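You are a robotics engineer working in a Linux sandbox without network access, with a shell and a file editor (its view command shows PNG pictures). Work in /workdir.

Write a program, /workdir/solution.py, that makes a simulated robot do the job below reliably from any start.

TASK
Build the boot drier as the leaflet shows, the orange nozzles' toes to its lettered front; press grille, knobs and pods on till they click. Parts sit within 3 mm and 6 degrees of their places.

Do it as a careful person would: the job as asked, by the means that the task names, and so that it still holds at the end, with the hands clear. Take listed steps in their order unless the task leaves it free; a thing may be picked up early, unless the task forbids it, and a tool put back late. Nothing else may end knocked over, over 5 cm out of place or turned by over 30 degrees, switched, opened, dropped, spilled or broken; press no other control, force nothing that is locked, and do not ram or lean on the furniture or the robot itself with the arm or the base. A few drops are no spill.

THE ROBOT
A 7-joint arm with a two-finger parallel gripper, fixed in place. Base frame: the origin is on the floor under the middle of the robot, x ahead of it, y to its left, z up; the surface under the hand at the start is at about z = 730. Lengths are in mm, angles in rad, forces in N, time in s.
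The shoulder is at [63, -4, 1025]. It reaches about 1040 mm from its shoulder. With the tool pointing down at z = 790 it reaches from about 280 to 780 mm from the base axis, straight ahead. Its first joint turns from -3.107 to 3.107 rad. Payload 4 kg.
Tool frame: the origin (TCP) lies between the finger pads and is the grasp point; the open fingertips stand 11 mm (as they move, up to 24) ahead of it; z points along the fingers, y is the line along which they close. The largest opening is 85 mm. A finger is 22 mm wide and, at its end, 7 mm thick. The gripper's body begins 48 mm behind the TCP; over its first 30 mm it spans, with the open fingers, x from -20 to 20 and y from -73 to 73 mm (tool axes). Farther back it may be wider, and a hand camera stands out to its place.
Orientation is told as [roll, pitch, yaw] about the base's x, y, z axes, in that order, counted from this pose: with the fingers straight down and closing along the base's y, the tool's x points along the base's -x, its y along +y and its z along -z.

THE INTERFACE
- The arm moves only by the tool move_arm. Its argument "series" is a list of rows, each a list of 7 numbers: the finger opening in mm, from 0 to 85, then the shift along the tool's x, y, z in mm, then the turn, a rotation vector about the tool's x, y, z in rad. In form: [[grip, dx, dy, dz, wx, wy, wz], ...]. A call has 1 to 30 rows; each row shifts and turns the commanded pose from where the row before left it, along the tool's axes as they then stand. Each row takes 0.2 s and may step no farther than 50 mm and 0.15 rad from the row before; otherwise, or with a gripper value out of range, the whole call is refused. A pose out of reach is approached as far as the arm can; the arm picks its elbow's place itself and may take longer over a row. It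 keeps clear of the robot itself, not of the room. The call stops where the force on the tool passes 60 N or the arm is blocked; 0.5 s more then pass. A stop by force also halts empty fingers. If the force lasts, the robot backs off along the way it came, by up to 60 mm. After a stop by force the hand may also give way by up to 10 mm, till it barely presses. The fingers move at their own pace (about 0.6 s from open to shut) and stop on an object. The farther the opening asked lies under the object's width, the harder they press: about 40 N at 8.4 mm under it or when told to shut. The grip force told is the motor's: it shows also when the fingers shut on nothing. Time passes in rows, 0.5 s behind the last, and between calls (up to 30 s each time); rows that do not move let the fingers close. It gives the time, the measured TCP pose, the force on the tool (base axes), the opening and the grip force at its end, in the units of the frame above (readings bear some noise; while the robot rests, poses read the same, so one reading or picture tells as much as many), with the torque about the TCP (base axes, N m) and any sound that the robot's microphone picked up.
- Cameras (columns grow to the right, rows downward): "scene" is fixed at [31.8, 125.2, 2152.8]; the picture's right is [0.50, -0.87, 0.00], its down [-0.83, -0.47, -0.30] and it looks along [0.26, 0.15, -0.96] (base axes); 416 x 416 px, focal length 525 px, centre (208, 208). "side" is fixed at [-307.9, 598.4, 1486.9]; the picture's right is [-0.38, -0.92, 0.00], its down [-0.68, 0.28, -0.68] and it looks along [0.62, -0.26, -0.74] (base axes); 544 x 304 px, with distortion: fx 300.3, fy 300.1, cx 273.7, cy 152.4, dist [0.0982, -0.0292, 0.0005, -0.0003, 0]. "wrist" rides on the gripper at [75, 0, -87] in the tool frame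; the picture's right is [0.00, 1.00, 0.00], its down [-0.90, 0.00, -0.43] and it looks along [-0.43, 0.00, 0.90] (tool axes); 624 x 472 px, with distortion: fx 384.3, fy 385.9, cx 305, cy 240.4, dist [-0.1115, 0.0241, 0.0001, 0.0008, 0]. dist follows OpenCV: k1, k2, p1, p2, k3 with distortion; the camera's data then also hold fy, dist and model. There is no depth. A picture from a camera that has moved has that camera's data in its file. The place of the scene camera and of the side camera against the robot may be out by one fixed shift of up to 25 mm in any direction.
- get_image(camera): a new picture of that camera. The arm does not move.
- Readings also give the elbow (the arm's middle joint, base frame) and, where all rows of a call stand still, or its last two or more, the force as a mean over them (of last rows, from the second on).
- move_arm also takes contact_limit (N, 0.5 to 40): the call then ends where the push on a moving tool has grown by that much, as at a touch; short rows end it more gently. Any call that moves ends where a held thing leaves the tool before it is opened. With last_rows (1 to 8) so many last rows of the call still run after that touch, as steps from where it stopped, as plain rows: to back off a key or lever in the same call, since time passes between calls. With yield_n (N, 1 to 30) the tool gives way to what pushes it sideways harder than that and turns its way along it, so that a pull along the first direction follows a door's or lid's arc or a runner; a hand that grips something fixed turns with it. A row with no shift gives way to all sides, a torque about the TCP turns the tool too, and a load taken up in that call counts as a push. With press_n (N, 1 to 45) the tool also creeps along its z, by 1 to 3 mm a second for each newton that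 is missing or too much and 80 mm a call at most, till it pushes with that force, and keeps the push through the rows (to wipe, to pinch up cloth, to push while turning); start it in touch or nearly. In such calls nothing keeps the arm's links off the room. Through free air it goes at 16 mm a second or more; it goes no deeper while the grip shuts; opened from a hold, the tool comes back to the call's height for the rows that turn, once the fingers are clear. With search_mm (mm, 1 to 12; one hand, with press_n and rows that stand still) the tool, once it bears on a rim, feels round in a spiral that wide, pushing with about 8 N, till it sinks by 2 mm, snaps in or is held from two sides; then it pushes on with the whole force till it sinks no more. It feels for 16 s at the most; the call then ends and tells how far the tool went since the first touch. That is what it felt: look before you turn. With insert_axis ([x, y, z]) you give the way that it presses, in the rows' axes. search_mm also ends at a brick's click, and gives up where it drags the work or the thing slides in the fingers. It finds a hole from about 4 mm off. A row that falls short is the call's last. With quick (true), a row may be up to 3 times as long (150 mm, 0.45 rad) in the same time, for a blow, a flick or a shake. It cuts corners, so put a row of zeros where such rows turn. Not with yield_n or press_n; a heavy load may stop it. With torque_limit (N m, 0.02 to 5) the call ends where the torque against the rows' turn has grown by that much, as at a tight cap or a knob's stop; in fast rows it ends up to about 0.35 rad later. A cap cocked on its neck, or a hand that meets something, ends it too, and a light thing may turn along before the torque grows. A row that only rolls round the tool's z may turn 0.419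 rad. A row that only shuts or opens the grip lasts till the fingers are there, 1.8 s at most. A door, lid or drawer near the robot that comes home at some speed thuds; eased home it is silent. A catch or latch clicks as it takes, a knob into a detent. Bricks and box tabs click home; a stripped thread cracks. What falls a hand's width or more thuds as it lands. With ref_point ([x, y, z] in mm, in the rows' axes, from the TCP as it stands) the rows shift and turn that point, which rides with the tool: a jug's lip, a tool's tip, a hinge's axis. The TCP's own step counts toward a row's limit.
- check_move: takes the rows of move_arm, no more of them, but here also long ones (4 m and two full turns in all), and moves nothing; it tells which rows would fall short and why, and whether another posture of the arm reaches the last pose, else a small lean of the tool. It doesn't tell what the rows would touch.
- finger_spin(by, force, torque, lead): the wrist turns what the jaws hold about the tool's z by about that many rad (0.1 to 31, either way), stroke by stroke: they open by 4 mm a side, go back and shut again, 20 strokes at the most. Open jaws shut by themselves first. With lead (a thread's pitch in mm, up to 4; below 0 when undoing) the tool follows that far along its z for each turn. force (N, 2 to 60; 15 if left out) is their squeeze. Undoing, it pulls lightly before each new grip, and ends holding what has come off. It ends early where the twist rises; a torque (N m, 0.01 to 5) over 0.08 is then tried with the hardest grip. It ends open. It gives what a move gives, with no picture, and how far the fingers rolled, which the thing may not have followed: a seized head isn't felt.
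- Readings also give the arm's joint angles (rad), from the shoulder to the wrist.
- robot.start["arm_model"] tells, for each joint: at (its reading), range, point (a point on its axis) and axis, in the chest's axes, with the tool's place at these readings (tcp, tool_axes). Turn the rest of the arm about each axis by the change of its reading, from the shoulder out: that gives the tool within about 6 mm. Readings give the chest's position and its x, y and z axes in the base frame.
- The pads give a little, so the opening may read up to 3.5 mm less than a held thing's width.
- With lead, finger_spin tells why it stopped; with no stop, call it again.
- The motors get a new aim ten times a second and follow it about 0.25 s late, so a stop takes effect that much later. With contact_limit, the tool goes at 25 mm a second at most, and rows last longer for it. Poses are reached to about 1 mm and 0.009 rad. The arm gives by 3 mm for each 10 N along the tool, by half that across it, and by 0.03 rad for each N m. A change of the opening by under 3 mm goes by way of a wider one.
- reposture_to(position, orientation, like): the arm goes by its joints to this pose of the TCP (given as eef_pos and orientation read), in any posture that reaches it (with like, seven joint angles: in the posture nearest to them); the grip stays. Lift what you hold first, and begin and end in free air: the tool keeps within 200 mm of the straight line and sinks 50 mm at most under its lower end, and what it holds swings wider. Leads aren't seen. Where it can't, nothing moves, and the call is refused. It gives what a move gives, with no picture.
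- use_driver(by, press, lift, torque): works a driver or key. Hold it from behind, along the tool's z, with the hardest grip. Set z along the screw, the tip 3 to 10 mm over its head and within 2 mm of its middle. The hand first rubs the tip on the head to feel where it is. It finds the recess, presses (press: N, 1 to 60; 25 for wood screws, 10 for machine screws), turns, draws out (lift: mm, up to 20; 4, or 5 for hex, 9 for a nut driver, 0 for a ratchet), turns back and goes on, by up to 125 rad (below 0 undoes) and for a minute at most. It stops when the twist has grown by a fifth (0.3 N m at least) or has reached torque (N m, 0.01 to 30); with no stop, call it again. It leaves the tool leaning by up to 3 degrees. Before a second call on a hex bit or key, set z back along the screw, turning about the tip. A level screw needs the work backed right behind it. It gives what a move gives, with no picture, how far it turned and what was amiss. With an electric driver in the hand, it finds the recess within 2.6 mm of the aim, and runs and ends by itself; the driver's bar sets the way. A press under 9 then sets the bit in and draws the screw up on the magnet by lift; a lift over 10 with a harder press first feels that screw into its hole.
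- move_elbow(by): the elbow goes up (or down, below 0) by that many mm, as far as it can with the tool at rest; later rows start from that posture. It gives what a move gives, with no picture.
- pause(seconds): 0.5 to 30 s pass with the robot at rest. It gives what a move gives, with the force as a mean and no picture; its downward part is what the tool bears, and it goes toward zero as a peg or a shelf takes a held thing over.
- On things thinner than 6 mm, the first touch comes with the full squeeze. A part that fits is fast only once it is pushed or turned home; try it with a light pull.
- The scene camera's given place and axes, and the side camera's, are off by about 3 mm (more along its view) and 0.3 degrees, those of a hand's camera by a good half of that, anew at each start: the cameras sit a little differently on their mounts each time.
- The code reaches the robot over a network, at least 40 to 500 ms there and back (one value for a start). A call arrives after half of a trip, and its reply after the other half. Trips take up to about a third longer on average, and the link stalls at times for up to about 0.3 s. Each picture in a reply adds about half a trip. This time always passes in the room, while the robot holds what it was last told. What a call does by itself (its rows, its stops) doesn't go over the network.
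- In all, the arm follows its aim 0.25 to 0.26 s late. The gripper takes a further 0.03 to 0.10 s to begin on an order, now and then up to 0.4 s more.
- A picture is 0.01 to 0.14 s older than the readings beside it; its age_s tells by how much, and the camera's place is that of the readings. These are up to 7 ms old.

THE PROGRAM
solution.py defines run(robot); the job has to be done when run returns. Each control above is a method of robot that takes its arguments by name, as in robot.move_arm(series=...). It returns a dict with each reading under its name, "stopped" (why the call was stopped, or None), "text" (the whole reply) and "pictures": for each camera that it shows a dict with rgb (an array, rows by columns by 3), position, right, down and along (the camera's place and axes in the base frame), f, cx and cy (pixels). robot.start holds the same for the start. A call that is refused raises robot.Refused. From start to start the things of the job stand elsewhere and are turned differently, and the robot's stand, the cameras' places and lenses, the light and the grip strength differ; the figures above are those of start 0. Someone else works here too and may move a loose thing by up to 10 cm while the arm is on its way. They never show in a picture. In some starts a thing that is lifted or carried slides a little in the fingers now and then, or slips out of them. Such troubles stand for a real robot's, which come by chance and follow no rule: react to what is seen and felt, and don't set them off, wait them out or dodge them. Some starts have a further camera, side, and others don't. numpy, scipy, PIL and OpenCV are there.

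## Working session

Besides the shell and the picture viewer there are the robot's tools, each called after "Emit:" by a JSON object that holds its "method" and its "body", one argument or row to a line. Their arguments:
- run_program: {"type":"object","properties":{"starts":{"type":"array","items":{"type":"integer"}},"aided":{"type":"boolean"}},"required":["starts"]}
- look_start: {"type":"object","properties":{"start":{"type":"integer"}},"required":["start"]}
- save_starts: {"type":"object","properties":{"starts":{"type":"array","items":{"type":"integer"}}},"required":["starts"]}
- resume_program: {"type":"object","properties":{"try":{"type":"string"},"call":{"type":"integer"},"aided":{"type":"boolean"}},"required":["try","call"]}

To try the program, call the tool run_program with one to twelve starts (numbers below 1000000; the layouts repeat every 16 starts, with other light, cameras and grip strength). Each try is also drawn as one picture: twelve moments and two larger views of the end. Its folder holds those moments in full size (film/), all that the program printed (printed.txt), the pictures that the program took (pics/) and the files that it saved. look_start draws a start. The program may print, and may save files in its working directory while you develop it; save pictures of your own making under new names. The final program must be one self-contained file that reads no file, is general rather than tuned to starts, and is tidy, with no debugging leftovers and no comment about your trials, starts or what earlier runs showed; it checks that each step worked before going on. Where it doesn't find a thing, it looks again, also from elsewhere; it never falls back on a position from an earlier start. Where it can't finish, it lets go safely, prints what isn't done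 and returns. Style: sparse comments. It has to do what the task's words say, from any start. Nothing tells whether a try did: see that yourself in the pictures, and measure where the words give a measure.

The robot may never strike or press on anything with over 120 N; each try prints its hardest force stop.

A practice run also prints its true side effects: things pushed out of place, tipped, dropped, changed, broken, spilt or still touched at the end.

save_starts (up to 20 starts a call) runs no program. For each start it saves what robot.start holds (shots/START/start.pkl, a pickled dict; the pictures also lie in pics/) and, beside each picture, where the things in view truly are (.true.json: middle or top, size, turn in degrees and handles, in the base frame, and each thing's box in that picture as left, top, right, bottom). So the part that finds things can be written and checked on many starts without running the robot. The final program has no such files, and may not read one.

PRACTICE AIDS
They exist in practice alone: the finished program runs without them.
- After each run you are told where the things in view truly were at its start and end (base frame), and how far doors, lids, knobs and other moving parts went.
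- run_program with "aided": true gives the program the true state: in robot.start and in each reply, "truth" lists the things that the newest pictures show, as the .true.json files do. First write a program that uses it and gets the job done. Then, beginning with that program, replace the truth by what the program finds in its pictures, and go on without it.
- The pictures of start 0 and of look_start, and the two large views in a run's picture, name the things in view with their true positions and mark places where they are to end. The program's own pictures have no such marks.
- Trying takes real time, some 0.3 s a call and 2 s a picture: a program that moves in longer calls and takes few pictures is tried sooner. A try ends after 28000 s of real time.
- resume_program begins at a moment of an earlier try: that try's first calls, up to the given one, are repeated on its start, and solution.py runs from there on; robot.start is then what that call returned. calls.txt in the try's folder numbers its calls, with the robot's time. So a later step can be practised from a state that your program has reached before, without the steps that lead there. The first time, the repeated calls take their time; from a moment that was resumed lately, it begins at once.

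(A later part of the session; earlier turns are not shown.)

```bash
cd /workdir && cat src/p4_move.py src/p5_plan.py
```

```text
# ---------------------------------------------------------------- moving

UPPER_ARM, FOREARM, WRIST = 420.8, 314.3, 310.0


class Trouble(Exception):
    pass


class Dropped(Trouble):
    pass


class Arm:
    def __init__(self, robot):
        self.robot, self.grip, self.width, self.heard = robot, 85.0, None, ''
        joints = np.array(robot.start['arm_model']['point'])
        self.shoulder = np.array([*joints[0, :2], joints[1, 2]]) + robot.start['chest position']
        self.read(robot.start)

    def read(self, reply):
        self.p = np.array(reply['eef_pos'], float)
        self.R = Rotation.from_euler('xyz', reply['orientation']).as_matrix() @ DOWN
        self.opening, self.roll = reply['opening'], reply['joint angles'][6] + np.pi
        self.stopped = reply['stopped']
        self.heard += str(reply.get('heard', ''))

    def azimuth(self, p):
        return np.arctan2(p[1] - self.shoulder[1], p[0] - self.shoulder[0])

    def posture(self, p, R):
        """With the elbow up: the wrist's distance, its bend, the forearm's twist and the hand's roll (0 to 2 pi)."""
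        wrist = p - WRIST * R[:, 2] - self.shoulder
        reach, out = norm(wrist), wrist * [1, 1, 0] / norm(wrist[:2])
        slope = angle(Z, wrist) + np.arccos(np.clip((reach ** 2 + FOREARM ** 2 - UPPER_ARM ** 2)
                                                    / (2 * reach * FOREARM), -1, 1))
        forearm = out * np.sin(slope) + Z * np.cos(slope)
        hinge = np.cross(forearm, R[:, 2])
        roll = np.arctan2(np.cross(R[:, 1], hinge) @ R[:, 2], hinge @ R[:, 1]) % TAU
        return reach, angle(forearm, R[:, 2]), angle(np.cross(Z, out), hinge), roll

    def strain(self, p, R):
        """How awkward a pose is for the arm; infinite where it is out of reach."""
        reach, bend, twist, roll = self.posture(p, R)
        if not (250 < reach < 730 and 0.3 < bend < 1.95 and twist < 1.7 and abs(roll - np.pi) < 2.65):
            return np.inf
        return max(0, reach - 700, 280 - reach) / 30 + max(0, abs(roll - np.pi) - 2.1) * 2 + 0.3 * twist

    def polar(self, p, R, roll):
        """A pose as azimuth, radius, height, yaw and tilt about the arm's first axis, the yaw nearest to roll."""
        azimuth = self.azimuth(p)
        R = upright(-azimuth) @ R @ DOWN
        axis = np.cross(Z, R[:, 2])
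        tilt = axis / (norm(axis) + 1e-12) * angle(Z, R[:, 2])
        yaw = roll + wrap(rotvec(turn(-tilt) @ R)[2] - roll)
        return np.array([azimuth, norm((p - self.shoulder)[:2]), p[2], yaw, tilt[0], tilt[1]])

    def pose(self, polar):
        """The inverse of polar, drawn in or out to where the wrist reaches."""
        azimuth, radius, z, yaw, *tilt = polar
        R = upright(azimuth) @ turn([*tilt, 0]) @ upright(yaw) @ DOWN
        p = np.array([*(self.shoulder + upright(azimuth) @ X * radius)[:2], z])
        wrist = p - WRIST * R[:, 2] - self.shoulder
        near, far = (np.sqrt(max(limit ** 2 - wrist[2] ** 2, 1)) for limit in (250, 730))
        p[:2] += wrist[:2] * (np.clip(norm(wrist[:2]), near, far) / norm(wrist[:2]) - 1)
        return p, R

    def arc(self, p, R, level=0.0):
        """Poses that rise to a level, swing about the arm's first axis and come down to the goal."""
        a, b = self.polar(self.p, self.R, self.roll), self.polar(p, R, self.posture(p, R)[3])
        high_a, high_b = a.copy(), b.copy()
        high_a[2], high_b[2] = max(a[2], level), max(b[2], level)
        poses = []
        for u, v in ((a, high_a), (high_a, high_b), (high_b, b)):
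            d = v - u
            n = max(norm([d[0] * max(u[1], v[1]), d[1], d[2]]) / 42, (abs(d[0] + d[3]) + norm(d[4:])) / 0.13)
            if n > 0.02:
                poses += [self.pose(w) for w in np.linspace(u, v, int(n) + 2)[1:]] + [self.pose(v)]
        return poses + [(p, R)]

    def rows(self, poses, step=48.0):
        rows, (p0, R0) = [], (self.p, self.R)
        for p, R in poses:
            shift, spin = p - p0, rotvec(R0.T @ R)
            n = int(max(norm(shift) / step, norm(spin) / 0.145)) + 1
            for i in range(n):
                rows.append([float(v) for v in (self.grip, *(shift / n @ R0 @ turn(spin * i / n)), *(spin / n))])
            p0, R0 = p, R
        return rows

    def call(self, rows, **options):
        self.read(self.robot.move_arm(series=rows, **options))
        if self.width and (self.opening < self.width - 7 or 'left' in str(self.stopped)):
            self.check_hold()

    def check_hold(self):
        self.read(self.robot.pause(seconds=0.5))
        if self.opening < self.width - 7:
            self.width = None
            raise Dropped('it slipped out of the fingers')

    def follow(self, poses, step=48.0):
        rows = self.rows(poses, step)
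        for i in range(0, len(rows), 30):
            self.call(rows[i:i + 30])
            if self.stopped:
                raise Trouble(self.stopped)
        p, R = poses[-1]
        if norm(p - self.p) > 15 or norm(rotvec(self.R.T @ R)) > 0.06:
            raise Trouble('the arm fell short')

    def shift(self, p, step=20.0):
        self.follow([(p, self.R)] * 2, step)

    def feel(self, p, limit, R=None, step=5.0):
        """Goes slowly toward a place and tells whether something was touched on the way."""
        rows = self.rows([(p, self.R if R is None else R)], max(step, norm(p - self.p) / 28))
        self.call(rows, contact_limit=limit)
        return self.stopped is not None

    def fingers(self, grip):
        self.grip, self.width = float(grip), None
        self.call([[self.grip] + [0.0] * 6] * 2)


def clearance(points, p, R, bodies):
    near = [b for b in bodies if not isinstance(b.shape, Kind) or norm(b.p - p) < 300]
    return distance(near, points @ R.T + p).min()


def crowding(points, p, R, bodies):
    """A cost for little room about the hand, infinite where it would touch."""
    if clearance(points, p, R, bodies) < 1.5:
        return np.inf
    return (max(0, 9 - clearance(points, p + 6 * Z, R, bodies)) / 3) ** 2


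def cheapest(options, extra, patience=400):
    """The option (cost, ...) with the least sum of its cost and extra(*rest), as (sum, result of extra)."""
    best = (np.inf, None)
    for cost, *rest in sorted(options, key=lambda option: option[0])[:patience]:
        if cost >= best[0] - 0.15:
            break
        more, result = extra(*rest)
        if cost + more < best[0]:
            best = (cost + more, result)
    return best


# ---------------------------------------------------------------- planning

class Slot:
    """A place in the assembly: the foot's seat in the base's frame and the height at which it first engages."""

    def __init__(self, label, kind, at, seat, mouth, on=None, shoulder=None):
        self.label, self.kind, self.at, self.seat, self.mouth = label, kind, at, seat, mouth
        self.on, self.shoulder = on, shoulder

    def body(self, world):
        p = world.base.world([*self.at, self.seat])
        if self.on in world.placed:
            p[:2] = world.placed[self.on].p[:2]
        return Body(self.kind, p, upright(rotvec(world.base.R)[2] - np.pi / 2))


def leaflet_steps():
    sides = ('left', 'right')
    names = [f'{row} {side}' for row in ('rear', 'front') for side in sides]
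    risers = [Slot(f'{name} riser', RISER, at, 0, 20) for name, at in zip(names, REAR + FRONT)]
    extensions = [Slot(f'{side} extension', EXTENSION, s.at, 75, 95, s) for side, s in zip(sides, risers)]
    return ([Slot('blue knob', BLUE_KNOB, TIME, 0, 12.5), Slot('red knob', RED_KNOB, HEAT, 0, 12.5),
             Slot('filter', FILTER, (0, 0), 0, 9.5)]
            + [Slot(f'{side} pod', POD, at, 0, 12) for side, at in zip(sides, SOCKETS)]
            + [Slot('grille', GRILLE, (0, 0), 0, 18)] + risers
            + [Slot(f'{name} cup', CUP, s.at, 25, 95, s, shoulder=75) for name, s in zip(names, risers)]
            + extensions + [Slot(f'{side} cone', CONE, s.at, 75, 95, s) for side, s in zip(sides, risers[2:])]
            + [Slot(f'{side} boot', BOOT, s.at, 130, 150, s) for side, s in zip(sides, extensions)])


class Grasp:
    """A way to take a part: its pose in the tool's frame, the opening to come with, and where it is to go."""

    def __init__(self, part, hold, width, opening, back):
        self.part, self.hold, self.width, self.opening, self.back = part, hold, width, opening, back
        self.goal, self.direct = None, False

    def pose(self, back=0.0):
        p, R = self.part.holder(self.hold)
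        return p - back * R[:, 2], R


class Planner:
    HOVER, RELEASE = 14, 14

    def __init__(self, arm, world):
        self.arm, self.world = arm, world

    def holds(self, part):
        """Ways to hold a part, as (cost, part turned about its axis, pose in the tool's frame, width, tilt on it)."""
        kind, axis = part.shape, part.R[:, 2]
        level = part.R.T @ np.cross(Z, axis)
        first = np.arctan2(-level[0], level[1]) if part.lean > 0.1 and kind.round else 0.0
        tilts = np.radians(np.arange(-24, 24) * 7.5)
        for rank, (site, width, depth) in enumerate(kind.grips):
            spins = first + np.arange(24) * TAU / 24 if kind.round or rank else (0, np.pi)
            for spin, tilt in itertools.product(spins, tilts):
                R = upright(spin) @ turn(Y * tilt) @ DOWN
                lean = angle(part.R @ R[:, 2], -Z)
                if lean > 1.07 or abs((part.R @ R)[2, 1]) > 0.62:
                    continue
                turned = Body(kind, part.p, part.R @ upright(spin)) if kind.round else part
                R = turn(Y * tilt) @ DOWN if kind.round else R
                for less in range(0, depth, 3):
                    hold = Body(kind, Z * (tip_ahead(width) - depth + less) - site * R[2], R.T)
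                    cost = 2 * rank + 0.3 * less + 1.5 * lean + 3 * abs((turned.R @ R)[2, 1])
                    yield cost, turned, hold, width, abs(tilt)

    def reach_for(self, part, hold, width, others):
        """The cost of coming to a hold, with the grasp."""
        p, R = part.holder(hold)
        top = max(self.world.tray.p[2] + 103, part.world(part.shape.corners)[:, 2].max() + 22)
        back = np.clip((top - p[2]) / -R[2, 2] + 25, 55, 135)
        cost = max(self.arm.strain(q, R) for q in (p, p - back * R[:, 2], p + 45 * Z))
        best = (np.inf, None)
        for spare, extra in ((18, 0), (10, 0.7), (6, 2)):
            opening = min(width + spare, 85)
            points = hand_points(opening, width)
            if cost + extra < best[0] and clearance(points, p, R, [part]) > 0.5:
                total = cost + extra + crowding(points, p, R, others)
                on_the_way = (p - back * k * R[:, 2] for k in (0.2, 0.5, 1))
                if total < best[0] and all(clearance(points, q, R, others) > 2.5 for q in on_the_way):
                    best = (total, Grasp(part, hold, width, opening, back))
        return best

    def leave_cost(self, goal, hold, width, rise, others):
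        p, R = goal.holder(hold)
        cost = max(self.arm.strain(q, R) for q in (p, p + rise * Z, p - 70 * R[:, 2]))
        if cost == np.inf or R[2, 2] > -0.45 or clearance(hand_points(width, width), p, R, others) < 0.8:
            return np.inf, None
        return cost + crowding(hand_points(min(width + self.RELEASE, 85), width), p, R, others), goal

    def seat(self, slot, hold, width, others):
        """The best turn of a held part in its slot."""
        seat, options = slot.body(self.world), []
        for spin in np.arange(16) * TAU / 16 if slot.kind.round else [0]:
            goal = Body(slot.kind, seat.p, upright(spin) @ seat.R)
            p, R = goal.holder(hold)
            options.append((norm((p + R @ CAMERA - self.world.base.p)[:2]) / 200, goal))
        rise = slot.mouth - slot.seat + self.HOVER + 10
        return cheapest(options, lambda goal: self.leave_cost(goal, hold, width, rise, others))

    def free_spots(self, near, kind, others):
        tray = self.world.tray
        a, b, _ = tray.shape.solids[0][1] - 55
        spots = tray.world(grid(np.arange(-a, a, 20), np.arange(-b, b, 20), [0]))
        room = distance([body for body in others if body is not tray and body is not self.world.table], spots + 12 * Z)
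        room = room - np.hypot(*kind.corners[:, :2].T).max()
        cost = np.abs(norm((spots - self.arm.shoulder)[:, :2]) - 470) / 90 + norm(spots - near) / 400
        cost, chosen = cost + np.maximum(0, 75 - room) / 14, []
        for i in np.argsort(cost):
            if room[i] > 20 and len(chosen) < 7 and all(norm(spots[i] - spot) > 55 for _, spot in chosen):
                chosen.append((cost[i], spots[i]))
        return chosen

    def rest(self, hold, width, spots, lying, others):
        """The best pose on a free spot in which to leave a held part, standing or lying, for a better grasp."""
        kind, options = hold.shape, []
        turns = [turn((Y if kind.round else X) * side * np.pi / 2) for side in (-1, 1)] if lying else [np.eye(3)]
        for R0 in turns:
            low = (kind.corners @ R0.T)[:, 2].min()
            p, R = Body(kind, -Z * low, R0).holder(hold)
            if R[2, 2] > -0.45 or (hand_points(width, width) @ R.T + p)[:, 2].min() < 1.5:
                continue
            for (cost, spot), spin in itertools.product(spots, np.arange(12) * TAU / 12):
                R, out = upright(spin) @ R0, upright(self.arm.azimuth(spot)) @ X
                awkward = abs(R[:, 2] @ out) * 2 if lying else 0 if kind.round else 2 * max(0, R[:, 0] @ out + 0.3)
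                goal = Body(kind, spot - Z * low - R[:, 2] * [1, 1, 0] * kind.height / 2, R)
                if distance(others, goal.world(kind.corners) + 16 * Z).min() > 14:
                    options.append((cost + awkward - goal.holder(hold)[1][2, 2] + 1, goal))
        return cheapest(options, lambda goal: self.leave_cost(goal, hold, width, 45, others))

    def grasp(self, part, slot, failed=()):
        """Plans to take a part straight to its slot, or else to where it can be taken up better."""
        others, ends = self.world.bodies(without=part), {}
        holds = [option for option in self.holds(part) if self.arm.strain(*option[1].holder(option[2])) < np.inf]
        spots = self.free_spots(part.p, part.shape, others)

        def whole(way, turned, hold, width):
            key = (way, hold.p.round(1).tobytes(), hold.R.round(2).tobytes())
            if key not in ends:
                ends[key] = (self.seat(slot, hold, width, others) if way == 'seat'
                             else self.rest(hold, width, spots, way == 'lie', others))
            if ends[key][1] is None:
                return np.inf, None
            cost, grasp = self.reach_for(turned, hold, width, others)
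            if grasp is None:
                return np.inf, None
            grasp.goal, grasp.direct = ends[key][1], way == 'seat'
            p, R = grasp.pose()
            cost += 3 * sum(norm(p - q) < 30 and abs(R[:, 1] @ Q[:, 1]) > 0.9 for q, Q in failed)
            return cost + ends[key][0] + 0.08 * abs(self.arm.posture(p, R)[3] - self.arm.roll), grasp

        best = (np.inf, None)
        for way, price in (('seat', 0), ('stand', 9), ('lie', 20)):
            if best[0] > price + 4:
                options = [(price + cost + 2.5 * tilt * (way == 'seat'), way, turned, hold, width)
                           for cost, turned, hold, width, tilt in holds if way != 'seat' or tilt < 0.55]
                best = min(best, cheapest(options, whole, 900), key=lambda result: result[0])
        return best

    def vantage(self, target, sight, span, roll=None):
        """A clear pose from which the camera sees a target from span away, along about that sight."""
        arm, options, points = self.arm, [], hand_points(85, 85)
        bodies, azimuth = self.world.bodies(), arm.azimuth(target)
        tilts = [np.zeros(3)] + [upright(a) @ X * tilt for tilt in (0.22, 0.44) for a in np.arange(8) * TAU / 8]
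        for tilt, yaw, extra in itertools.product(tilts, np.arange(1, 12) * TAU / 12, (0, 50)):
            R = upright(azimuth) @ turn(tilt) @ upright(yaw) @ DOWN
            cost = 3 * angle(R @ SIGHT, sight) + 0.4 * norm(tilt) + extra / 70
            cost += 0.1 * abs(yaw - arm.roll) if roll is None else abs(yaw - roll)
            options.append((cost, target - R @ (SIGHT * (span + extra) + CAMERA), R))

        def check(p, R):
            cost, line = arm.strain(p, R), np.linspace(target, p + R @ CAMERA, 12)[2:]
            if cost == np.inf or clearance(points, p, R, bodies) < 20 or p[2] < self.world.tray.p[2] + 105:
                return np.inf, None
            return 0.4 * cost + 3 * (distance(bodies, line).min() < 0), (p, R)

        return cheapest(options, check)[1]

    def route(self, p, R, points):
        """The lowest arc to a pose that keeps the points of hand and load clear of everything."""
        arm, bodies = self.arm, self.world.bodies()
        level = min(p[2], arm.p[2])
        if norm((p - arm.p)[:2]) > 45 or norm(rotvec(arm.R.T @ R)) > 0.5:
            level = max(level, self.world.tray.p[2] + 108 - min((points @ Q[2]).min() for Q in (R, arm.R)))
        first, last = clearance(points, arm.p, arm.R, bodies), clearance(points, p, R, bodies)
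        best = (-np.inf, None)
        for rise in range(0, 300, 25):
            poses = arm.arc(p, R, level + rise)
            run = np.cumsum([norm(a[0] - b[0]) + 60 * norm(rotvec(a[1].T @ b[1]))
                             for a, b in zip([(arm.p, arm.R)] + poses, poses)])
            needed = np.minimum(20, np.minimum(first + 0.2 * run, last + 0.2 * (run[-1] - run)) - 2)
            spare = min(clearance(points, *pose, bodies) - need for pose, need in zip(poses, needed))
            if spare > 0:
                return poses
            best = max(best, (spare, poses), key=lambda result: result[0])
        if best[0] < -14:
            raise Trouble('no clear way')
        return best[1]
```

```bash
cd /workdir && cat solution.py && cat dev/h.py && cat dev/t9.py dev/t10.py dev/t14.py dev/data.py
```

```text
import time, pickle
import numpy as np, cv2
from scipy.spatial.transform import Rotation as Rot
R0 = np.diag([-1.0, 1.0, -1.0])
def rot_of(rpy): return Rot.from_euler('xyz', rpy).as_matrix() @ R0
def down(yaw, tilt=0.0):
    return Rot.from_euler('z', yaw).as_matrix() @ Rot.from_euler('y', -tilt).as_matrix() @ R0
class Arm:
    def __init__(s, robot):
        s.r = robot; s.take(robot.start); s.grip = 85.0; s.log=[]
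    def take(s, rep):
        s.rep = rep; s.p = np.array(rep['eef_pos'], float); s.R = rot_of(rep['orientation'])
    def rows(s, p, R, grip=None, step=45.0, p0=None, R0_=None):
        g = s.grip if grip is None else grip
        p0 = s.p if p0 is None else p0; Ra = s.R if R0_ is None else R0_
        w = Rot.from_matrix(Ra.T @ R).as_rotvec(); d = np.array(p, float) - p0
        n = int(max(1, np.ceil(np.linalg.norm(d) / step), np.ceil(np.linalg.norm(w) / 0.14)))
        out = []
        for i in range(n):
            Ri = Ra @ Rot.from_rotvec(w * i / n).as_matrix()
            out.append([float(g), *map(float, Ri.T @ d / n), *map(float, w / n)])
        return out
    def go(s, p, R=None, grip=None, step=45.0, **kw):
        R = s.R if R is None else R
        rows = s.rows(p, R, grip, step)
        if grip is not None: s.grip = grip
        for i in range(0, len(rows), 30):
            t=time.time(); rep = s.r.move_arm(series=rows[i:i+30], **kw); s.take(rep)
        print('go', np.round(p,1), '->', s.p, 'ang err %.4f'%Rot.from_matrix(s.R.T@R).magnitude(), rep['stopped'], 'q',rep['joint angles'], 'F', rep['ft_force'], 'op', rep['opening'], rep['finger_force'], list(rep.get('pictures',{})), 't',rep['t'])
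        return rep
    def shot(s, name, cam='wrist'):
        rep = s.r.get_image(camera=cam)
        d = dict(rep['pictures'][cam]); d['rgb']=np.array(d['rgb']); d['tcp']=s.p.copy(); d['R']=s.R.copy(); d['truth']=rep.get('truth')
        pickle.dump(d, open(f'x_{name}.pkl','wb'))
        return d
CAM = np.array([75.0, 0, -87])
def cam_pose(target, dist, yaw, tilt):
    R = down(yaw, tilt); a = R @ np.array([-0.43, 0, 0.903])
    return np.array(target) - a*dist - R @ CAM, R
def run(robot):
    a = Arm(robot); p=robot.start['pictures']['scene']
    im=cv2.GaussianBlur(np.array(p['rgb']).astype(np.float32),(0,0),1)+4
    m=(im[...,1]>1.15*im[...,0])&(im[...,1]>1.05*im[...,2])&(im[...,1]>40)
    v,u=np.nonzero(cv2.erode(m.astype(np.uint8),np.ones((3,3))))
    d=p['along']+np.outer((u-p['cx'])/p['f'],p['right'])+np.outer((v-p['cy'])/p['f'],p['down'])
    P=p['position']+d*((742-p['position'][2])/d[:,2])[:,None]; P=P[np.hypot(P[:,0]-60,P[:,1])<900]
    az=np.arctan2(P[:,1],P[:,0]-60); lo,hi=np.percentile(az,[0.5,99.5])
    pickle.dump({k:(np.array(v) if k=='rgb' else v) for k,v in p.items()},open('x_scene.pkl','wb'))
    def pose(az,psi,r=560,z=1100): return np.array([60+r*np.cos(az),r*np.sin(az),z]), down(az+psi,-0.15)
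    az0=np.arctan2(a.p[1],a.p[0]-60); psi0=(-az0)%(2*np.pi); k=0
    azs=np.linspace(lo+0.2,hi-0.2,5)
    cur=(az0,psi0,np.hypot(a.p[0]-60,a.p[1]))
    for az,psi in [(x,np.pi/2) for x in azs]+[(x,1.5*np.pi) for x in azs[::-1]]:
        n=int(max(abs(az-cur[0])/0.3,abs(psi-cur[1])/1.0))+1; rows=[]; p0,Ra=a.p,a.R
        for t in np.arange(1,n+1)/n:
            p1,R1=pose(cur[0]+t*(az-cur[0]),cur[1]+t*(psi-cur[1]),cur[2]+t*(560-cur[2])); rows+=a.rows(p1,R1,85,48,p0,Ra); p0,Ra=p1,R1
        for i in range(0,len(rows),30): rep=robot.move_arm(series=rows[i:i+30]); a.take(rep)
        if rep['stopped']: print(k,rep['stopped'])
        cur=(az,psi,560); a.shot(f's{k}'); k+=1
    (cx,cy),_,_=cv2.minAreaRect(P[:,:2].astype(np.float32)); c=np.array([cx,cy,796.]); az=np.arctan2(cy,cx-60); c[:2]+=60*np.array([np.cos(az),np.sin(az)])
    for k,psi in enumerate((1.5*np.pi,np.pi,np.pi/2)):
        p1,R1=cam_pose(c,300,az+psi,0.0); rows=a.rows(p1,R1,85,48)+[[85,0,0,0,0,0,0]]
        a.take(robot.move_arm(series=rows)); a.shot(f'b{k}')
import glob, pickle, time, sys, json
src=''.join(open(f).read() for f in sorted(glob.glob('/workdir/src/p[0-9]*.py')))
open('/workdir/dev/sol.py','w').write(src)
sys.path.insert(0,'/workdir/dev')
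from sol import *
from data import *
COUNTS={BLUE_KNOB:1,RED_KNOB:1,FILTER:1,POD:2,GRILLE:1,RISER:4,CUP:4,EXTENSION:2,CONE:2,BOOT:2}
np.set_printoptions(precision=2,suppress=True,linewidth=170)
def mkviews(ds,eye=None,op=85):
    eye=eye or Eye(); V=[View(d,eye,(d['tcp'],d['R'],op)) for d in ds]
    if eye.felt is None: eye.felt=np.median(np.vstack([np.log(v.smooth+8)[felt_mask(v.rgb)&(v.open>0)][::20] for v in V]),0)
    return V
def ld(run,n): return pickle.load(open(f'/workdir/runs/{run}/x_{n}.pkl','rb'))
def drawb(v,bodies,size=400,pad=12,hiding=(),full=False,col=(255,0,255)):
    ps=[v.project(outline(v,b,hiding,2.5)[0]) for b in bodies]; p=np.vstack(ps)
    im=np.clip(v.rgb[...,::-1],0,255).astype(np.uint8).copy()
    if full:
        for q in p: cv2.circle(im,tuple(np.round(q).astype(int)),0,col,-1)
        im[(v.open==0)&(cv2.dilate(v.open,np.ones((3,3)))>0)]=(0,255,255)
        return im[::-1,::-1].copy()
    if len(p)==0: return np.zeros((size,size,3),np.uint8)
    c=(p.max(0)+p.min(0))/2; h=(p.max(0)-p.min(0)).max()/2+pad; k=size/2/h
    im=cv2.warpAffine(im,np.array([[-k,0,size/2+k*c[0]],[0,-k,size/2+k*c[1]]]),(size,size),flags=cv2.INTER_CUBIC)
    for q in size/2-(p-c)*k: cv2.circle(im,tuple(np.round(q).astype(int)),1 if size>300 else 0,col,-1)
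    return im
def sheet(ims,n,out='/workdir/v/a.png'):
    ims=list(ims)
    while len(ims)%n: ims.append(ims[0]*0)
    cv2.imwrite(out,np.vstack([np.hstack(ims[i:i+n]) for i in range(0,len(ims),n)]))
def label(im,t): cv2.putText(im,t,(2,12),0,0.42,(0,0,0),3); cv2.putText(im,t,(2,12),0,0.42,(255,255,255),1); return im
from h import *
import sol
B=pickle.load(open('bases.pkl','rb'))
NM=dict(riser='riser',cup='cup',ext='extension',boot='boot',cone='cone',filter='filter',pod='pod')
def world(s):
    V=mkviews(pics(s)); tr=find_tray(V); b=find_base(V,tr); b.p[2]=796.5
    VV=V+(mkviews(pics(s,'b'),V[0].eye) if s>=20 else [])
    b=refine(b,VV,[9,9,.1,.003,.003,.1],reaches=(4,3,2,2,1.5),eye_spread=[2,2,3,3,3,3])
    return V,World(V,tr,b)
if __name__=='__main__':
  for s in map(int,sys.argv[1:]):
    V,w=world(s); t0=time.time(); F=find_parts(COUNTS,V,w,w.tray.p,620)
    tb=w.table.shape.solids[0]
    print(s,len(F),'%.1fs'%(time.time()-t0),'leaf',w.tray.local(w.leaflet.p)[:2].round(),'%.2f'%w.leaflet.score,'tbl',(tb[0]-tb[1])[:2].round(),(tb[0]+tb[1])[:2].round(),'min %.2f'%min(p.score for p in F), 'missing',[k.name for k in COUNTS if sum(p.shape is k for p in F)<COUNTS[k]])
    er=[]
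    for t in truth(s):
        c=[p for p in F if p.shape.name==NM[SHORT[t['name']]]]
        if not c: continue
        cen=lambda p:(lambda P:(P.max(0)+P.min(0))/2)(np.vstack(p.shape.pieces))
        e=min((p.world(cen(p))-t['centre'] for p in c),key=norm); er.append(e)
        if norm(e)>2.5: print('   off',t['name'],t['centre'],e,t['tilt'])
    for p in F:
        if p.score<0.7 or not w.stands(p): print('   ',p.shape.name,p.p.round(),'lean %.0f sc %.2f'%(np.degrees(p.lean),p.score))
    pickle.dump([(p.shape.name,p.p,p.R,p.score) for p in F],open(f'found{s}.pkl','wb'))
from t9 import *
K={k.name:k for k in COUNTS}
def loadw(s):
    V,w=world(s); VB=mkviews(pics(s,'b'),V[0].eye) if s>=20 else []
    F=[]
    for n,p,R,sc in pickle.load(open(f'found{s}.pkl','rb')): b=Body(K[n],p,R); b.score=sc; F.append(b)
    return V+VB,w,F
if __name__=='__main__':
  ims=[]
  for s,names in ((25,['cup','blue knob','grille','filter']),(30,['cup','pod','boot','cone'])):
    V,w,F=loadw(s)
    for n in names:
        b=min((f for f in F if f.shape.name==n),key=lambda f:norm(f.p-w.base.p))
        if n!='boot': b=refine(Body(b.shape,[*b.middle[:2],w.floor(b.p)]),V,[5,5,.1,1e-4,1e-4,1e-4],[w.base])
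        vs=[v for v in V if outline(v,b,[w.base])[3]>0.9]
        vs.sort(key=lambda v:-angle(v.given-b.p,Z))
        for v in (vs[0],vs[len(vs)//2],vs[-1]): ims.append(drawb(v,[b],300,6))
  sheet(ims,6)
from t10 import *
class Rb: pass
def mkarm(s):
    r=Rb(); r.start=pickle.load(open(f'../shots/{s%16}/start.pkl','rb')); return Arm(r)
if __name__=='__main__':
  for s in map(int,sys.argv[1:]):
    V,w,F=loadw(s); w.loose=F; arm=mkarm(s); pl=Planner(arm,w); t0=time.time(); out=[]
    for slot in leaflet_steps():
        t1=time.time(); c=[(pl.grasp(p,slot),p) for p in w.loose if p.shape is slot.kind]
        (cost,g),p=min(c,key=lambda x:x[0][0]); n=0
        while True:
            if g is None: out.append(f'NONE {slot.label} {p.p.round()} lean {np.degrees(p.lean):.0f}'); break
            P,R=g.pose(); tl=np.degrees(angle(R[:,2],-Z)); b=np.degrees(angle(g.hold.R[:,2],-Z))
            if cost>3 or not g.direct: out.append(f'{slot.label} c{cost:.1f} at{p.p.round()} tilt{tl:.0f} beta{b:.0f} op{g.opening-g.width} '+('' if g.direct else f'-> lean{np.degrees(g.goal.lean):.0f} {g.goal.p.round()}'))
            if g.direct or n>3: break
            w.loose.remove(p); p=g.goal; w.loose.append(p); cost,g=pl.grasp(p,slot); n+=1
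        w.loose.remove(p); w.placed[slot]=slot.body(w)
    print(s,'%.0fs'%(time.time()-t0),'\n    '.join(['']+out))
import glob, json, pickle, numpy as np
RUNS={int(g.split('start')[-1]):g for g in glob.glob('/workdir/runs/00[78]_start*')}
def pics(s,pat='s'):
    return [pickle.load(open(f,'rb')) for f in sorted(glob.glob(f'{RUNS[s]}/x_{pat}[0-9].pkl'))]
def truth(s):
    al={}
    for c in ['scene','wrist','side']:
        for th in json.load(open(f'/workdir/shots/{s%16}/pics/000_{c}.true.json'))['things']: al[(th['name'],tuple(th['centre']))]=th
    return list(al.values())
SHORT={'black riser pipe':'riser','drip cup':'cup','grey extension pipe':'ext','boot nozzle':'boot','cone nozzle':'cone','air filter':'filter','scent pod':'pod'}
```

```bash
cd /workdir && ls runs/006_start0 | head -100 && cat runs/006_start0/printed.txt | cut -c1-260 | head -80; ls runs/008_start26
```

```text
calls.txt
film
film.png
pics
printed.txt
solution.py
x_blue_above.pkl
x_blue_done.pkl
x_blue_held.pkl
x_blue_in.pkl
x_blue_over.pkl
x_blue_shut.pkl
x_boot_above.pkl
x_boot_done.pkl
x_boot_held.pkl
x_boot_in.pkl
x_boot_over.pkl
x_boot_shut.pkl
x_cone_above.pkl
x_cone_done.pkl
x_cone_held.pkl
x_cone_in.pkl
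x_cone_over.pkl
x_cone_shut.pkl
x_cup_above.pkl
x_cup_done.pkl
x_cup_held.pkl
x_cup_in.pkl
x_cup_over.pkl
x_cup_shut.pkl
x_end.pkl
x_ext_above.pkl
x_ext_done.pkl
x_ext_held.pkl
x_ext_in.pkl
x_ext_over.pkl
x_ext_shut.pkl
x_filter_above.pkl
x_filter_done.pkl
x_filter_held.pkl
x_filter_in.pkl
x_filter_over.pkl
x_filter_shut.pkl
x_grille_above.pkl
x_grille_done.pkl
x_grille_held.pkl
x_grille_in.pkl
x_grille_over.pkl
x_grille_shut.pkl
x_pod_above.pkl
x_pod_done.pkl
x_pod_held.pkl
x_pod_in.pkl
x_pod_over.pkl
x_pod_shut.pkl
x_riser2_above.pkl
x_riser2_done.pkl
x_riser2_held.pkl
x_riser2_in.pkl
x_riser2_over.pkl
x_riser2_shut.pkl
x_riser_above.pkl
x_riser_done.pkl
x_riser_held.pkl
x_riser_in.pkl
x_riser_over.pkl
x_riser_shut.pkl
blue
   settle err [-0.6  1.2  0.4]
   down [293. 269. 770.] e [-0.6 -0.1  0.5]  F [-0.2, -0.1, -0.6] op 44.5 0.1 {}
   shut [292.9 269.  770.1] e [-0.7 -0.1  0.6]  F [0.0, 0.2, -0.1] op 27.8 39.3 {'mean force': [0.24, 0.22, 0.11]}
   lift [291.5 268.8 902.1] e [-1.7  0.8  2.1]  F [-0.4, -0.4, -0.8] op 27.8 40.1 {}
   settle err [ 0.2 -0.6  0. ]
   ins [419.2 347.  825. ] e [-1.1 -0.1  4.9] stopped in row 4: the force on the tool changed by F [0.3, 0.0, -2.2] op 27.8 39.9 {'heard': 'snap'}
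   foot 0.9
   press [419.2 347.  825. ] e [0. 0. 0.]  F [-5.8, -4.1, 24.7] op 27.8 39.9 {'mean force': [-6.01, -3.88, 21.26]}
   foot 0.9
   open [419.2 347.  825. ] e [0. 0. 0.]  F [-0.4, 0.2, -0.9] op 44.6 0.2 {'mean force': [-0.09, 0.17, -0.2]}
   up [420.7 345.7 886.7] e [  0.7  -0.8 -13.3]  F [0.2, -0.1, -0.6] op 44.6 0.0 {}
filter
   settle err [ 0.7 -0.1 -0.3]
   down [175.1 513.5 775.3] e [  0.7  -0.4 -15.9]  F [-0.6, -0.1, 0.1] op 53.0 0.1 {}
   shut [175.1 513.4 775.3] e [  0.7  -0.5 -15.9]  F [-0.3, -0.1, -0.2] op 34.6 40.1 {'mean force': [0.1, -0.18, 0.11]}
   lift [174.2 513.7 902.6] e [ -0.3  -0.5 -17.4]  F [-1.1, 0.0, 0.5] op 34.6 39.6 {}
   settle err [-0.3 -0.1  0.4]
   ins [426.9 421.4 830.6] e [ 1.  -0.2  5.3] stopped in row 5: the force on the tool changed by F [0.3, 0.3, 1.3] op 34.6 39.4 {}
   foot 1.3
   press [427.3 421.7 830.5] e [ 0.4  0.3 -0.1]  F [-0.9, -1.6, 8.3] op 34.6 39.5 {'mean force': [-1.64, -0.96, 7.29]}
   foot 1.2
   open [427.2 421.7 830.5] e [-0.1  0.   0. ]  F [0.5, 0.1, 0.6] op 53.4 0.0 {'mean force': [-0.27, -0.04, 0.04]}
   up [426.7 420.1 915.9] e [-0.4 -1.3 -4.1]  F [0.5, 0.2, -0.6] op 53.4 0.0 {}
pod
   settle err [-0.2 -0.6 -0.9]
   down [259.7 349.1 780.3] e [-0.  -1.3 -6.2]  F [0.6, 0.9, -0.6] op 38.1 0.0 {}
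   shut [259.9 349.2 780.7] e [ 0.2 -1.2 -5.8]  F [-1.0, 0.3, 0.5] op 21.4 39.8 {'mean force': [0.01, -0.08, -0.08]}
   lift [257.7 348.5 916.2] e [-1.9 -0.1 -3.8]  F [0.9, -0.2, 0.8] op 21.4 39.2 {}
   settle err [-0.6 -0.4  0.5]
   ins [364.2 562.  835.6] e [ 1.6 -2.4  4.9] stopped in row 6: the force on the tool changed by F [2.6, -1.8, 1.0] op 21.4 39.8 {'heard': 'snap'}
   foot 0.9
   press [364.2 562.1 835.5] e [ 0.   0.1 -0.1]  F [-2.1, -12.2, 24.7] op 21.4 40.2 {'mean force': [-0.83, -10.04, 20.54]}
   foot 0.8
   open [364.3 562.1 835.6] e [0.1 0.  0.1]  F [0.1, -0.6, 0.1] op 38.4 0.1 {'mean force': [0.2, -0.17, 0.19]}
   up [359.3 561.3 902. ] e [ -4.2  -1.6 -18. ]  F [-0.2, -0.2, 0.0] op 38.4 0.1 {}
grille
   settle err [-1.7 -0.2 -0.9]
   down [620.9 -59.7 768.3] e [-6.3 -1.   4.4]  F [-17.5, -3.7, 36.4] op 71.9 16.7 {}
   shut [628.4 -60.8 776.7] e [ 1.2 -2.1 12.8] stopped in row 1: the force on the tool passed its F [-0.9, 0.1, 4.1] op 27.9 0.0 {'mean force': [-20.13, -0.62, 41.39], 'stops so far': '1, the hardest at 60 N'}
   lift [622.7 -61.9 926.6] e [ 1.1 -3.2 -3.4]  F [-0.7, -0.1, -0.8] op 0.1 32.1 {'stops so far': '1, the hardest at 60 N'}
   settle err [ 0.  -0.1  0.7]
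   ins [426.7 420.  846.2] e [-5.7 -2.4  7.5]  F [-1.0, -0.6, -0.6] op 0.1 32.7 {'stops so far': '1, the hardest at 60 N'}
   foot 3.5
   press [427.6 420.8 838.6] e [-4.8 -1.6 -0.1]  F [-4.6, -5.5, 23.8] op 0.1 30.3 {'mean force': [-2.94, -4.19, 18.06], 'stops so far': '1, the hardest at 60 N'}
   foot -4.1
   open [428.  421.1 837.9] e [ 0.4  0.3 -0.7]  F [1.1, -0.3, -0.8] op 68.6 0.1 {'mean force': [-0.17, -0.16, 0.6], 'stops so far': '1, the hardest at 60 N'}
   up [426.2 418.6 913.1] e [ -0.9  -2.8 -16.9]  F [0.3, -0.8, -0.2] op 68.6 0.0 {'stops so far': '1, the hardest at 60 N'}
riser
   settle err [ 0.6  0.8 -1.1]
   down [200.7 408.7 812.7] e [ -0.4  -4.1 -15.1]  F [0.8, -0.4, -0.6] op 51.0 0.1 {'stops so far': '1, the hardest at 60 N'}
   shut [200.8 409.2 813.1] e [ -0.3  -3.6 -14.7]  F [0.2, -0.8, -0.2] op 34.4 39.9 {'mean force': [0.05, 0.09, 0.31], 'stops so far': '1, the hardest at 60 N'}
   lift [200.  404.5 935.6] e [ -1.   -4.4 -14.4]  F [-0.3, -0.6, -0.6] op 34.4 39.5 {'stops so far': '1, the hardest at 60 N'}
   settle err [-0.3  0.3 -0.1]
   ins [411.2 505.8 868.2] e [-0.8 -0.5  5.1] stopped in row 7: the force on the tool changed by F [-1.0, -1.0, 1.4] op 34.4 40.5 {'stops so far': '1, the hardest at 60 N'}
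   foot 1.1
   press [411.2 505.9 868.1] e [ 0.   0.1 -0.1]  F [-0.9, -3.8, 10.9] op 34.4 40.3 {'mean force': [-1.15, -2.57, 10.35], 'stops so far': '1, the hardest at 60 N'}
   foot 1.0
   open [411.1 505.8 868.1] e [-0.1 -0.1  0. ]  F [-0.5, 0.5, 0.1] op 51.1 0.0 {'mean force': [-0.02, -0.25, 0.18], 'stops so far': '1, the hardest at 60 N'}
   up [412.1 503.3 940.7] e [ 0.6 -1.6 -9.3]  F [-0.7, 0.1, -0.8] op 51.1 0.2 {'stops so far': '1, the hardest at 60 N'}
cup
   settle err [ 0.7 -0.3 -0.4]
   down [117.9 450.5 763.9] e [  0.8  -1.7 -10.1]  F [-0.1, 0.3, -0.8] op 74.5 0.1 {'stops so far': '1, the hardest at 60 N'}
   shut [118.1 450.4 763.8] e [  1.   -1.8 -10.2]  F [0.7, 1.0, 2.1] op 58.0 39.6 {'mean force': [0.33, -0.06, 0.81], 'stops so far': '1, the hardest at 60 N'}
   lift [117.5 446.4 940.6] e [ 1.4 -3.4 -9.4]  F [0.0, 1.4, 0.6] op 58.0 39.5 {'stops so far': '1, the hardest at 60 N'}
   settle err [-0.3  0.3  1.5]
   ins [411.  505.4 893.5] e [-0.8 -1.6 54.7] stopped in row 7: the force on the tool changed by F [0.2, 0.0, 0.7] op 58.0 39.2 {'stops so far': '1, the hardest at 60 N'}
   foot 75.7
   open [411.  505.3 893.5] e [ 0.  -0.1  0. ]  F [1.0, 0.3, 0.3] op 75.1 0.0 {'mean force': [-0.24, -0.12, -0.09], 'stops so far': '1, the hardest at 60 N'}
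   up [411.1 503.6 950.4] e [-0.4 -1.3  0.4]  F [-0.2, 0.3, -0.1] op 75.1 0.1 {'stops so far': '1, the hardest at 60 N'}
ext
   settle err [0.5 0.2 0.4]
   down [369.5 291.7 795.9] e [ 2.9  1.6 -3.2]  F [0.6, -0.4, -0.1] op 50.7 0.0 {'stops so far': '1, the hardest at 60 N'}
   shut [369.4 292.2 796. ] e [ 2.8  2.1 -3.1]  F [-0.7, -0.1, 0.0] op 34.9 38.9 {'mean force': [0.1, -0.12, 0.21], 'stops so far': '1, the hardest at 60 N'}
   lift [370.4 290.  978.8] e [ 1.2 -1.3 -1.2]  F [-0.1, 0.3, -1.0] op 34.9 39.0 {'stops so far': '1, the hardest at 60 N'}
   settle err [-0.2 -0.7 -0.8]
   ins [411.1 504.2 926. ] e [-0.6  0.   5. ]  F [-2.2, -0.1, 5.0] op 34.9 39.9 {'stops so far': '1, the hardest at 60 N'}
   foot 76.0
   press [411.1 504.4 926. ] e [-0.6  0.2  5. ]  F [-0.4, -2.0, 12.1] op 34.9 39.2 {'mean force': [-1.63, -1.2, 10.69], 'stops so far': '1, the hardest at 60 N'}
   foot 76.0
calls.txt
film
film.png
pics
printed.txt
solution.py
x_b0.pkl
x_b1.pkl
x_b2.pkl
x_s0.pkl
x_s1.pkl
x_s2.pkl
x_s3.pkl
x_s4.pkl
x_s5.pkl
x_s6.pkl
x_s7.pkl
x_s8.pkl
x_s9.pkl
x_scene.pkl
```

```bash
cd /workdir && cat runs/006_start0/solution.py | sed -n 1,200p; sed -n 80,140p runs/006_start0/printed.txt | cut -c1-220
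```

```text
import time, pickle
import numpy as np, cv2
from scipy.spatial.transform import Rotation as Rot
R0 = np.diag([-1.0, 1.0, -1.0])
def rot_of(rpy): return Rot.from_euler('xyz', rpy).as_matrix() @ R0
def down(yaw, tilt=0.0):
    return Rot.from_euler('z', yaw).as_matrix() @ Rot.from_euler('y', -tilt).as_matrix() @ R0
class Arm:
    def __init__(s, robot):
        s.r = robot; s.take(robot.start); s.grip = 85.0; s.log=[]
    def take(s, rep):
        s.rep = rep; s.p = np.array(rep['eef_pos'], float); s.R = rot_of(rep['orientation'])
    def rows(s, p, R, grip=None, step=45.0, p0=None, R0_=None):
        g = s.grip if grip is None else grip
        p0 = s.p if p0 is None else p0; Ra = s.R if R0_ is None else R0_
        w = Rot.from_matrix(Ra.T @ R).as_rotvec(); d = np.array(p, float) - p0
        n = int(max(1, np.ceil(np.linalg.norm(d) / step), np.ceil(np.linalg.norm(w) / 0.14)))
        out = []
        for i in range(n):
            Ri = Ra @ Rot.from_rotvec(w * i / n).as_matrix()
            out.append([float(g), *map(float, Ri.T @ d / n), *map(float, w / n)])
        return out
    def go(s, p, R=None, grip=None, step=45.0, **kw):
        R = s.R if R is None else R
        rows = s.rows(p, R, grip, step)
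        if grip is not None: s.grip = grip
        for i in range(0, len(rows), 30):
            t=time.time(); rep = s.r.move_arm(series=rows[i:i+30], **kw); s.take(rep)
        print('go', np.round(p,1), '->', s.p, 'ang err %.4f'%Rot.from_matrix(s.R.T@R).magnitude(), rep['stopped'], 'q',rep['joint angles'], 'F', rep['ft_force'], 'op', rep['opening'], rep['finger_force'], list(rep.get('pictures',{})), 't',rep['t'])
        return rep
    def shot(s, name, cam='wrist'):
        rep = s.r.get_image(camera=cam)
        d = dict(rep['pictures'][cam]); d['rgb']=np.array(d['rgb']); d['tcp']=s.p.copy(); d['R']=s.R.copy(); d['truth']=rep.get('truth')
        pickle.dump(d, open(f'x_{name}.pkl','wb'))
        return d
CAM = np.array([75.0, 0, -87])
def cam_pose(target, dist, yaw, tilt):
    R = down(yaw, tilt); a = R @ np.array([-0.43, 0, 0.903])
    return np.array(target) - a*dist - R @ CAM, R
def tip(o): return 24.6-57.15*(1-np.sqrt(1-((o/2-5)/57.15)**2))
def run(robot):
    a = Arm(robot)
    S=dict(cp=a.p.copy(),cR=a.R.copy(),g=85)
    def show(s,rep):
        a.take(rep); ex={k:v for k,v in rep.items() if k not in ('stopped','text','t','eef_pos','orientation','ft_force','moment','opening','finger_force','joint angles','elbow',"joints allow a turn about the tool's z of",'chest position','chest axes','truth','pictures') and not k.startswith('stopped')}
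        print('  ',s,a.p,'e',(a.p-S['cp']).round(1),(rep['stopped'] or '')[:50],'F',rep['ft_force'],'op',rep['opening'],rep['finger_force'],ex)
    def mv(p,R=None,g=None,step=45,still=0,tag='mv',**kw):
        R=S['cR'] if R is None else R
        if g is not None: S['g']=g
        rows=a.rows(p,R,S['g'],step,S['cp'],S['cR'])+[[S['g'],0,0,0,0,0,0]]*still
        for i in range(0,len(rows),30): rep=robot.move_arm(series=rows[i:i+30],**kw)
        S['cp'],S['cR']=np.array(p,float),R; a.take(rep)
        if tag: show(tag,rep)
        if rep['stopped'] or 'press_n' in kw: S['cp']=a.p.copy()
        return rep
    def settle(p,R,n=2):
        mv(np.array(p)+[0,0,2*n],R,tag=None)
        for i in range(n):
            e=np.array(p)+[0,0,2*(n-i-1)]-a.p
            mv(S['cp']+e,R@a.R.T@S['cR'],tag=None)
        print('   settle err',(a.p-p).round(1))
    o=np.array([427.1,421.45,796]); X=np.array([.7071,-.7071,0]); Y=np.array([.7071,.7071,0])
    def job(name,xy,z0,dia,hg,tgt,zt,hs,yaw0,yaw1,zc,press=25,off=(0,0)):
        print(name); g=min(85,dia+16); tz=hg+tip(dia); R=down(yaw0)
        mv([*xy,zc],R,g,tag=None); a.shot(name+'_above')
        settle([*xy,z0+tz+15],R); mv(S['cp']-[0,0,15],step=15,tag='down')
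        mv(S['cp'],g=0,tag='shut'); z1=a.p[2]; tz=z1-z0; a.shot(name+'_shut')
        mv([*xy,zc],tag='lift'); a.shot(name+'_held')
        t=o+X*tgt[0]+Y*tgt[1]+[*off,0]; R=down(yaw1)
        mv([t[0],t[1],zc],R,tag=None)
        settle([t[0],t[1],796+hs+tz+4],R); a.shot(name+'_over')
        mv([S['cp'][0],S['cp'][1],796+zt+tz-4],step=5,contact_limit=6,tag='ins'); print('   foot',round(a.p[2]-tz-796,1))
        if press:
            mv(S['cp'],still=8,press_n=press,tag='press'); print('   foot',round(a.p[2]-tz-796,1))
        a.shot(name+'_in')
        mv(S['cp'],g=g,tag='open'); mv([t[0],t[1],zc],tag='up'); a.shot(name+'_done')
    job('blue',(293.2,268),742,28,4,(48,-58),0,13,-1.0,-0.8,900)
    job('filter',(174.5,514.2),742,36.5,11,(0,0),0,10,-0.8,-0.8,920,press=8)
    job('pod',(259.6,348.6),742,22,15,(-145,55),0,12,0.3,-0.8,920)
    job('grille',(621.6,-58.7),730,52,5,(0,0),0,18,-2.35+3.14-3.14,-2.35,930)
    job('riser',(201,408.9),742,35,48,(-70,48),0,20,-0.8,-0.8,950,press=12)
    job('cup',(116.1,449.8),742,58,4,(-70,48),25,95,-0.8,-0.8,950,press=0)
    job('ext',(369.2,291.3),742,35,30,(-70,48),75,95,-0.8,-0.8,980,press=12)
    job('boot',(657.1,105.2),742,40,40,(-70,48),130,150,-2.356,-2.356,1030,press=12)
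    job('riser2',(662,304.8),742,35,48,(135,-45),0,20,-2.356,-2.356,1000,press=12,off=(1.5,0))
    job('cone',(627.8,183.9),742,39,12,(135,-45),75,95,-0.8,-0.8,1000,press=12)
    mv([380,380,1060],down(0.3,0.2),85); a.shot('end')
   foot 76.0
   open [411.  504.3 926. ] e [-0.1 -0.1  0. ]  F [0.5, -0.7, 1.1] op 51.2 0.2 {'mean force': [-0.06, 0.0, 0.24], 'stops so far': '1, the hardest at 60 N'}
   up [410.5 503.6 971.1] e [-1.  -1.3 -8.9]  F [0.0, 0.1, -0.1] op 51.2 0.2 {'stops so far': '1, the hardest at 60 N'}
boot
   settle err [ 0.1 -1.   0.2]
   down [656.9 104.8 806. ] e [  3.9   5.9 -17. ]  F [-0.1, 1.2, -0.5] op 56.5 0.1 {'stops so far': '1, the hardest at 60 N'}
   shut [656.4 104.5 806. ] e [  3.4   5.6 -17. ]  F [0.2, 0.4, -0.5] op 39.3 40.0 {'mean force': [0.04, 0.12, -0.01], 'stops so far': '1, the hardest at 60 N'}
   lift [ 661.7  104.4 1013.5] e [  4.6  -0.8 -16.5]  F [0.0, -1.1, -2.2] op 39.3 39.7 {'stops so far': '1, the hardest at 60 N'}
   settle err [0.2 0.3 0. ]
   ins [ 412.9  505.7 1011.2] e [ 0.9 -2.  25.2] stopped in row 3: the force on the tool changed by F [-1.0, 0.2, 0.5] op 39.3 40.0 {'stops so far': '1, the hardest at 60 N'}
   foot 151.2
   press [ 413.   505.7 1011.1] e [ 0.1  0.  -0.1]  F [-0.9, -1.6, 11.6] op 39.3 40.0 {'mean force': [-1.02, -1.06, 10.57], 'stops so far': '1, the hardest at 60 N'}
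   foot 151.1
   open [ 413.1  505.7 1011.1] e [0.1 0.  0. ]  F [-0.2, -0.2, -0.3] op 55.9 0.1 {'mean force': [-0.01, 0.19, 0.26], 'stops so far': '1, the hardest at 60 N'}
   up [ 410.8  504.4 1021.6] e [-0.7 -0.5 -8.4]  F [-0.4, 0.3, -0.1] op 55.9 0.2 {'stops so far': '1, the hardest at 60 N'}
riser2
   settle err [-1.5 -0.5 -1.2]
   down [660.9 304.6 813.3] e [  2.1   6.2 -12.5]  F [-0.3, -0.2, 0.4] op 50.9 0.0 {'stops so far': '1, the hardest at 60 N'}
   shut [661.  304.3 813.3] e [  2.2   5.9 -12.5]  F [-0.4, -0.4, -0.2] op 35.0 39.9 {'mean force': [-0.1, -0.2, -0.04], 'stops so far': '1, the hardest at 60 N'}
   lift [662.6 308.6 988.4] e [  0.6   3.8 -11.6]  F [-0.4, 0.5, -1.0] op 34.9 39.7 {'stops so far': '1, the hardest at 60 N'}
   settle err [ 1.2  0.  -0.3]
   ins [492.1 294.  869.8] e [0.8 2.3 6.5] stopped in row 6: the force on the tool changed by F [-1.7, -2.0, 1.6] op 34.9 39.9 {'stops so far': '1, the hardest at 60 N'}
   foot 2.5
   press [491.9 293.6 869.6] e [-0.2 -0.4 -0.2]  F [-4.2, -5.3, 11.4] op 34.9 40.0 {'mean force': [-4.49, -4.87, 10.56], 'stops so far': '1, the hardest at 60 N'}
   foot 2.3
   open [491.8 293.5 869.6] e [-0.1 -0.1  0. ]  F [0.2, 0.2, 0.8] op 51.2 0.1 {'mean force': [0.08, -0.1, 0.21], 'stops so far': '1, the hardest at 60 N'}
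   up [492.6 294.1 993.4] e [ 0.4 -0.1 -6.6]  F [-0.1, 0.0, 0.2] op 51.2 0.0 {'stops so far': '1, the hardest at 60 N'}
cone
   settle err [0.6 0.2 0.7]
   down [627.6 184.9 778.3] e [ 1.5  3.6 -8.5]  F [-0.1, -0.4, 0.4] op 55.1 0.1 {'stops so far': '1, the hardest at 60 N'}
   shut [627.7 184.9 778.3] e [ 1.6  3.6 -8.5]  F [0.7, 0.9, 1.3] op 38.9 39.8 {'mean force': [-0.21, 0.04, 0.34], 'stops so far': '1, the hardest at 60 N'}
   lift [629.5 184.6 990.1] e [ 1.7  0.7 -9.9]  F [-0.2, 0.1, 0.2] op 38.9 40.1 {'stops so far': '1, the hardest at 60 N'}
   settle err [-0.1  0.  -0.6]
   ins [489.9 295.5 908.4] e [0.9 0.4 5.1] stopped in row 7: the force on the tool changed by F [-0.6, 0.5, 0.9] op 38.9 39.3 {'stops so far': '1, the hardest at 60 N'}
   foot 76.1
   press [490.2 295.7 908.4] e [0.3 0.2 0. ]  F [-2.7, -1.4, 13.3] op 38.9 40.1 {'mean force': [-1.57, -1.5, 11.22], 'stops so far': '1, the hardest at 60 N'}
   foot 76.1
   open [490.2 295.6 908.4] e [ 0.  -0.1  0. ]  F [-0.3, -0.5, 1.7] op 54.7 0.2 {'mean force': [0.1, -0.01, 0.19], 'stops so far': '1, the hardest at 60 N'}
   up [489.7 291.1 993.1] e [-1.  -3.1 -6.9]  F [-0.5, 0.4, -0.7] op 54.7 0.1 {'stops so far': '1, the hardest at 60 N'}
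   mv [ 378.6  376.7 1054.3] e [-1.4 -3.3 -5.7]  F [0.0, -0.1, -0.5] op 85.0 0.0 {'stops so far': '1, the hardest at 60 N'}
```

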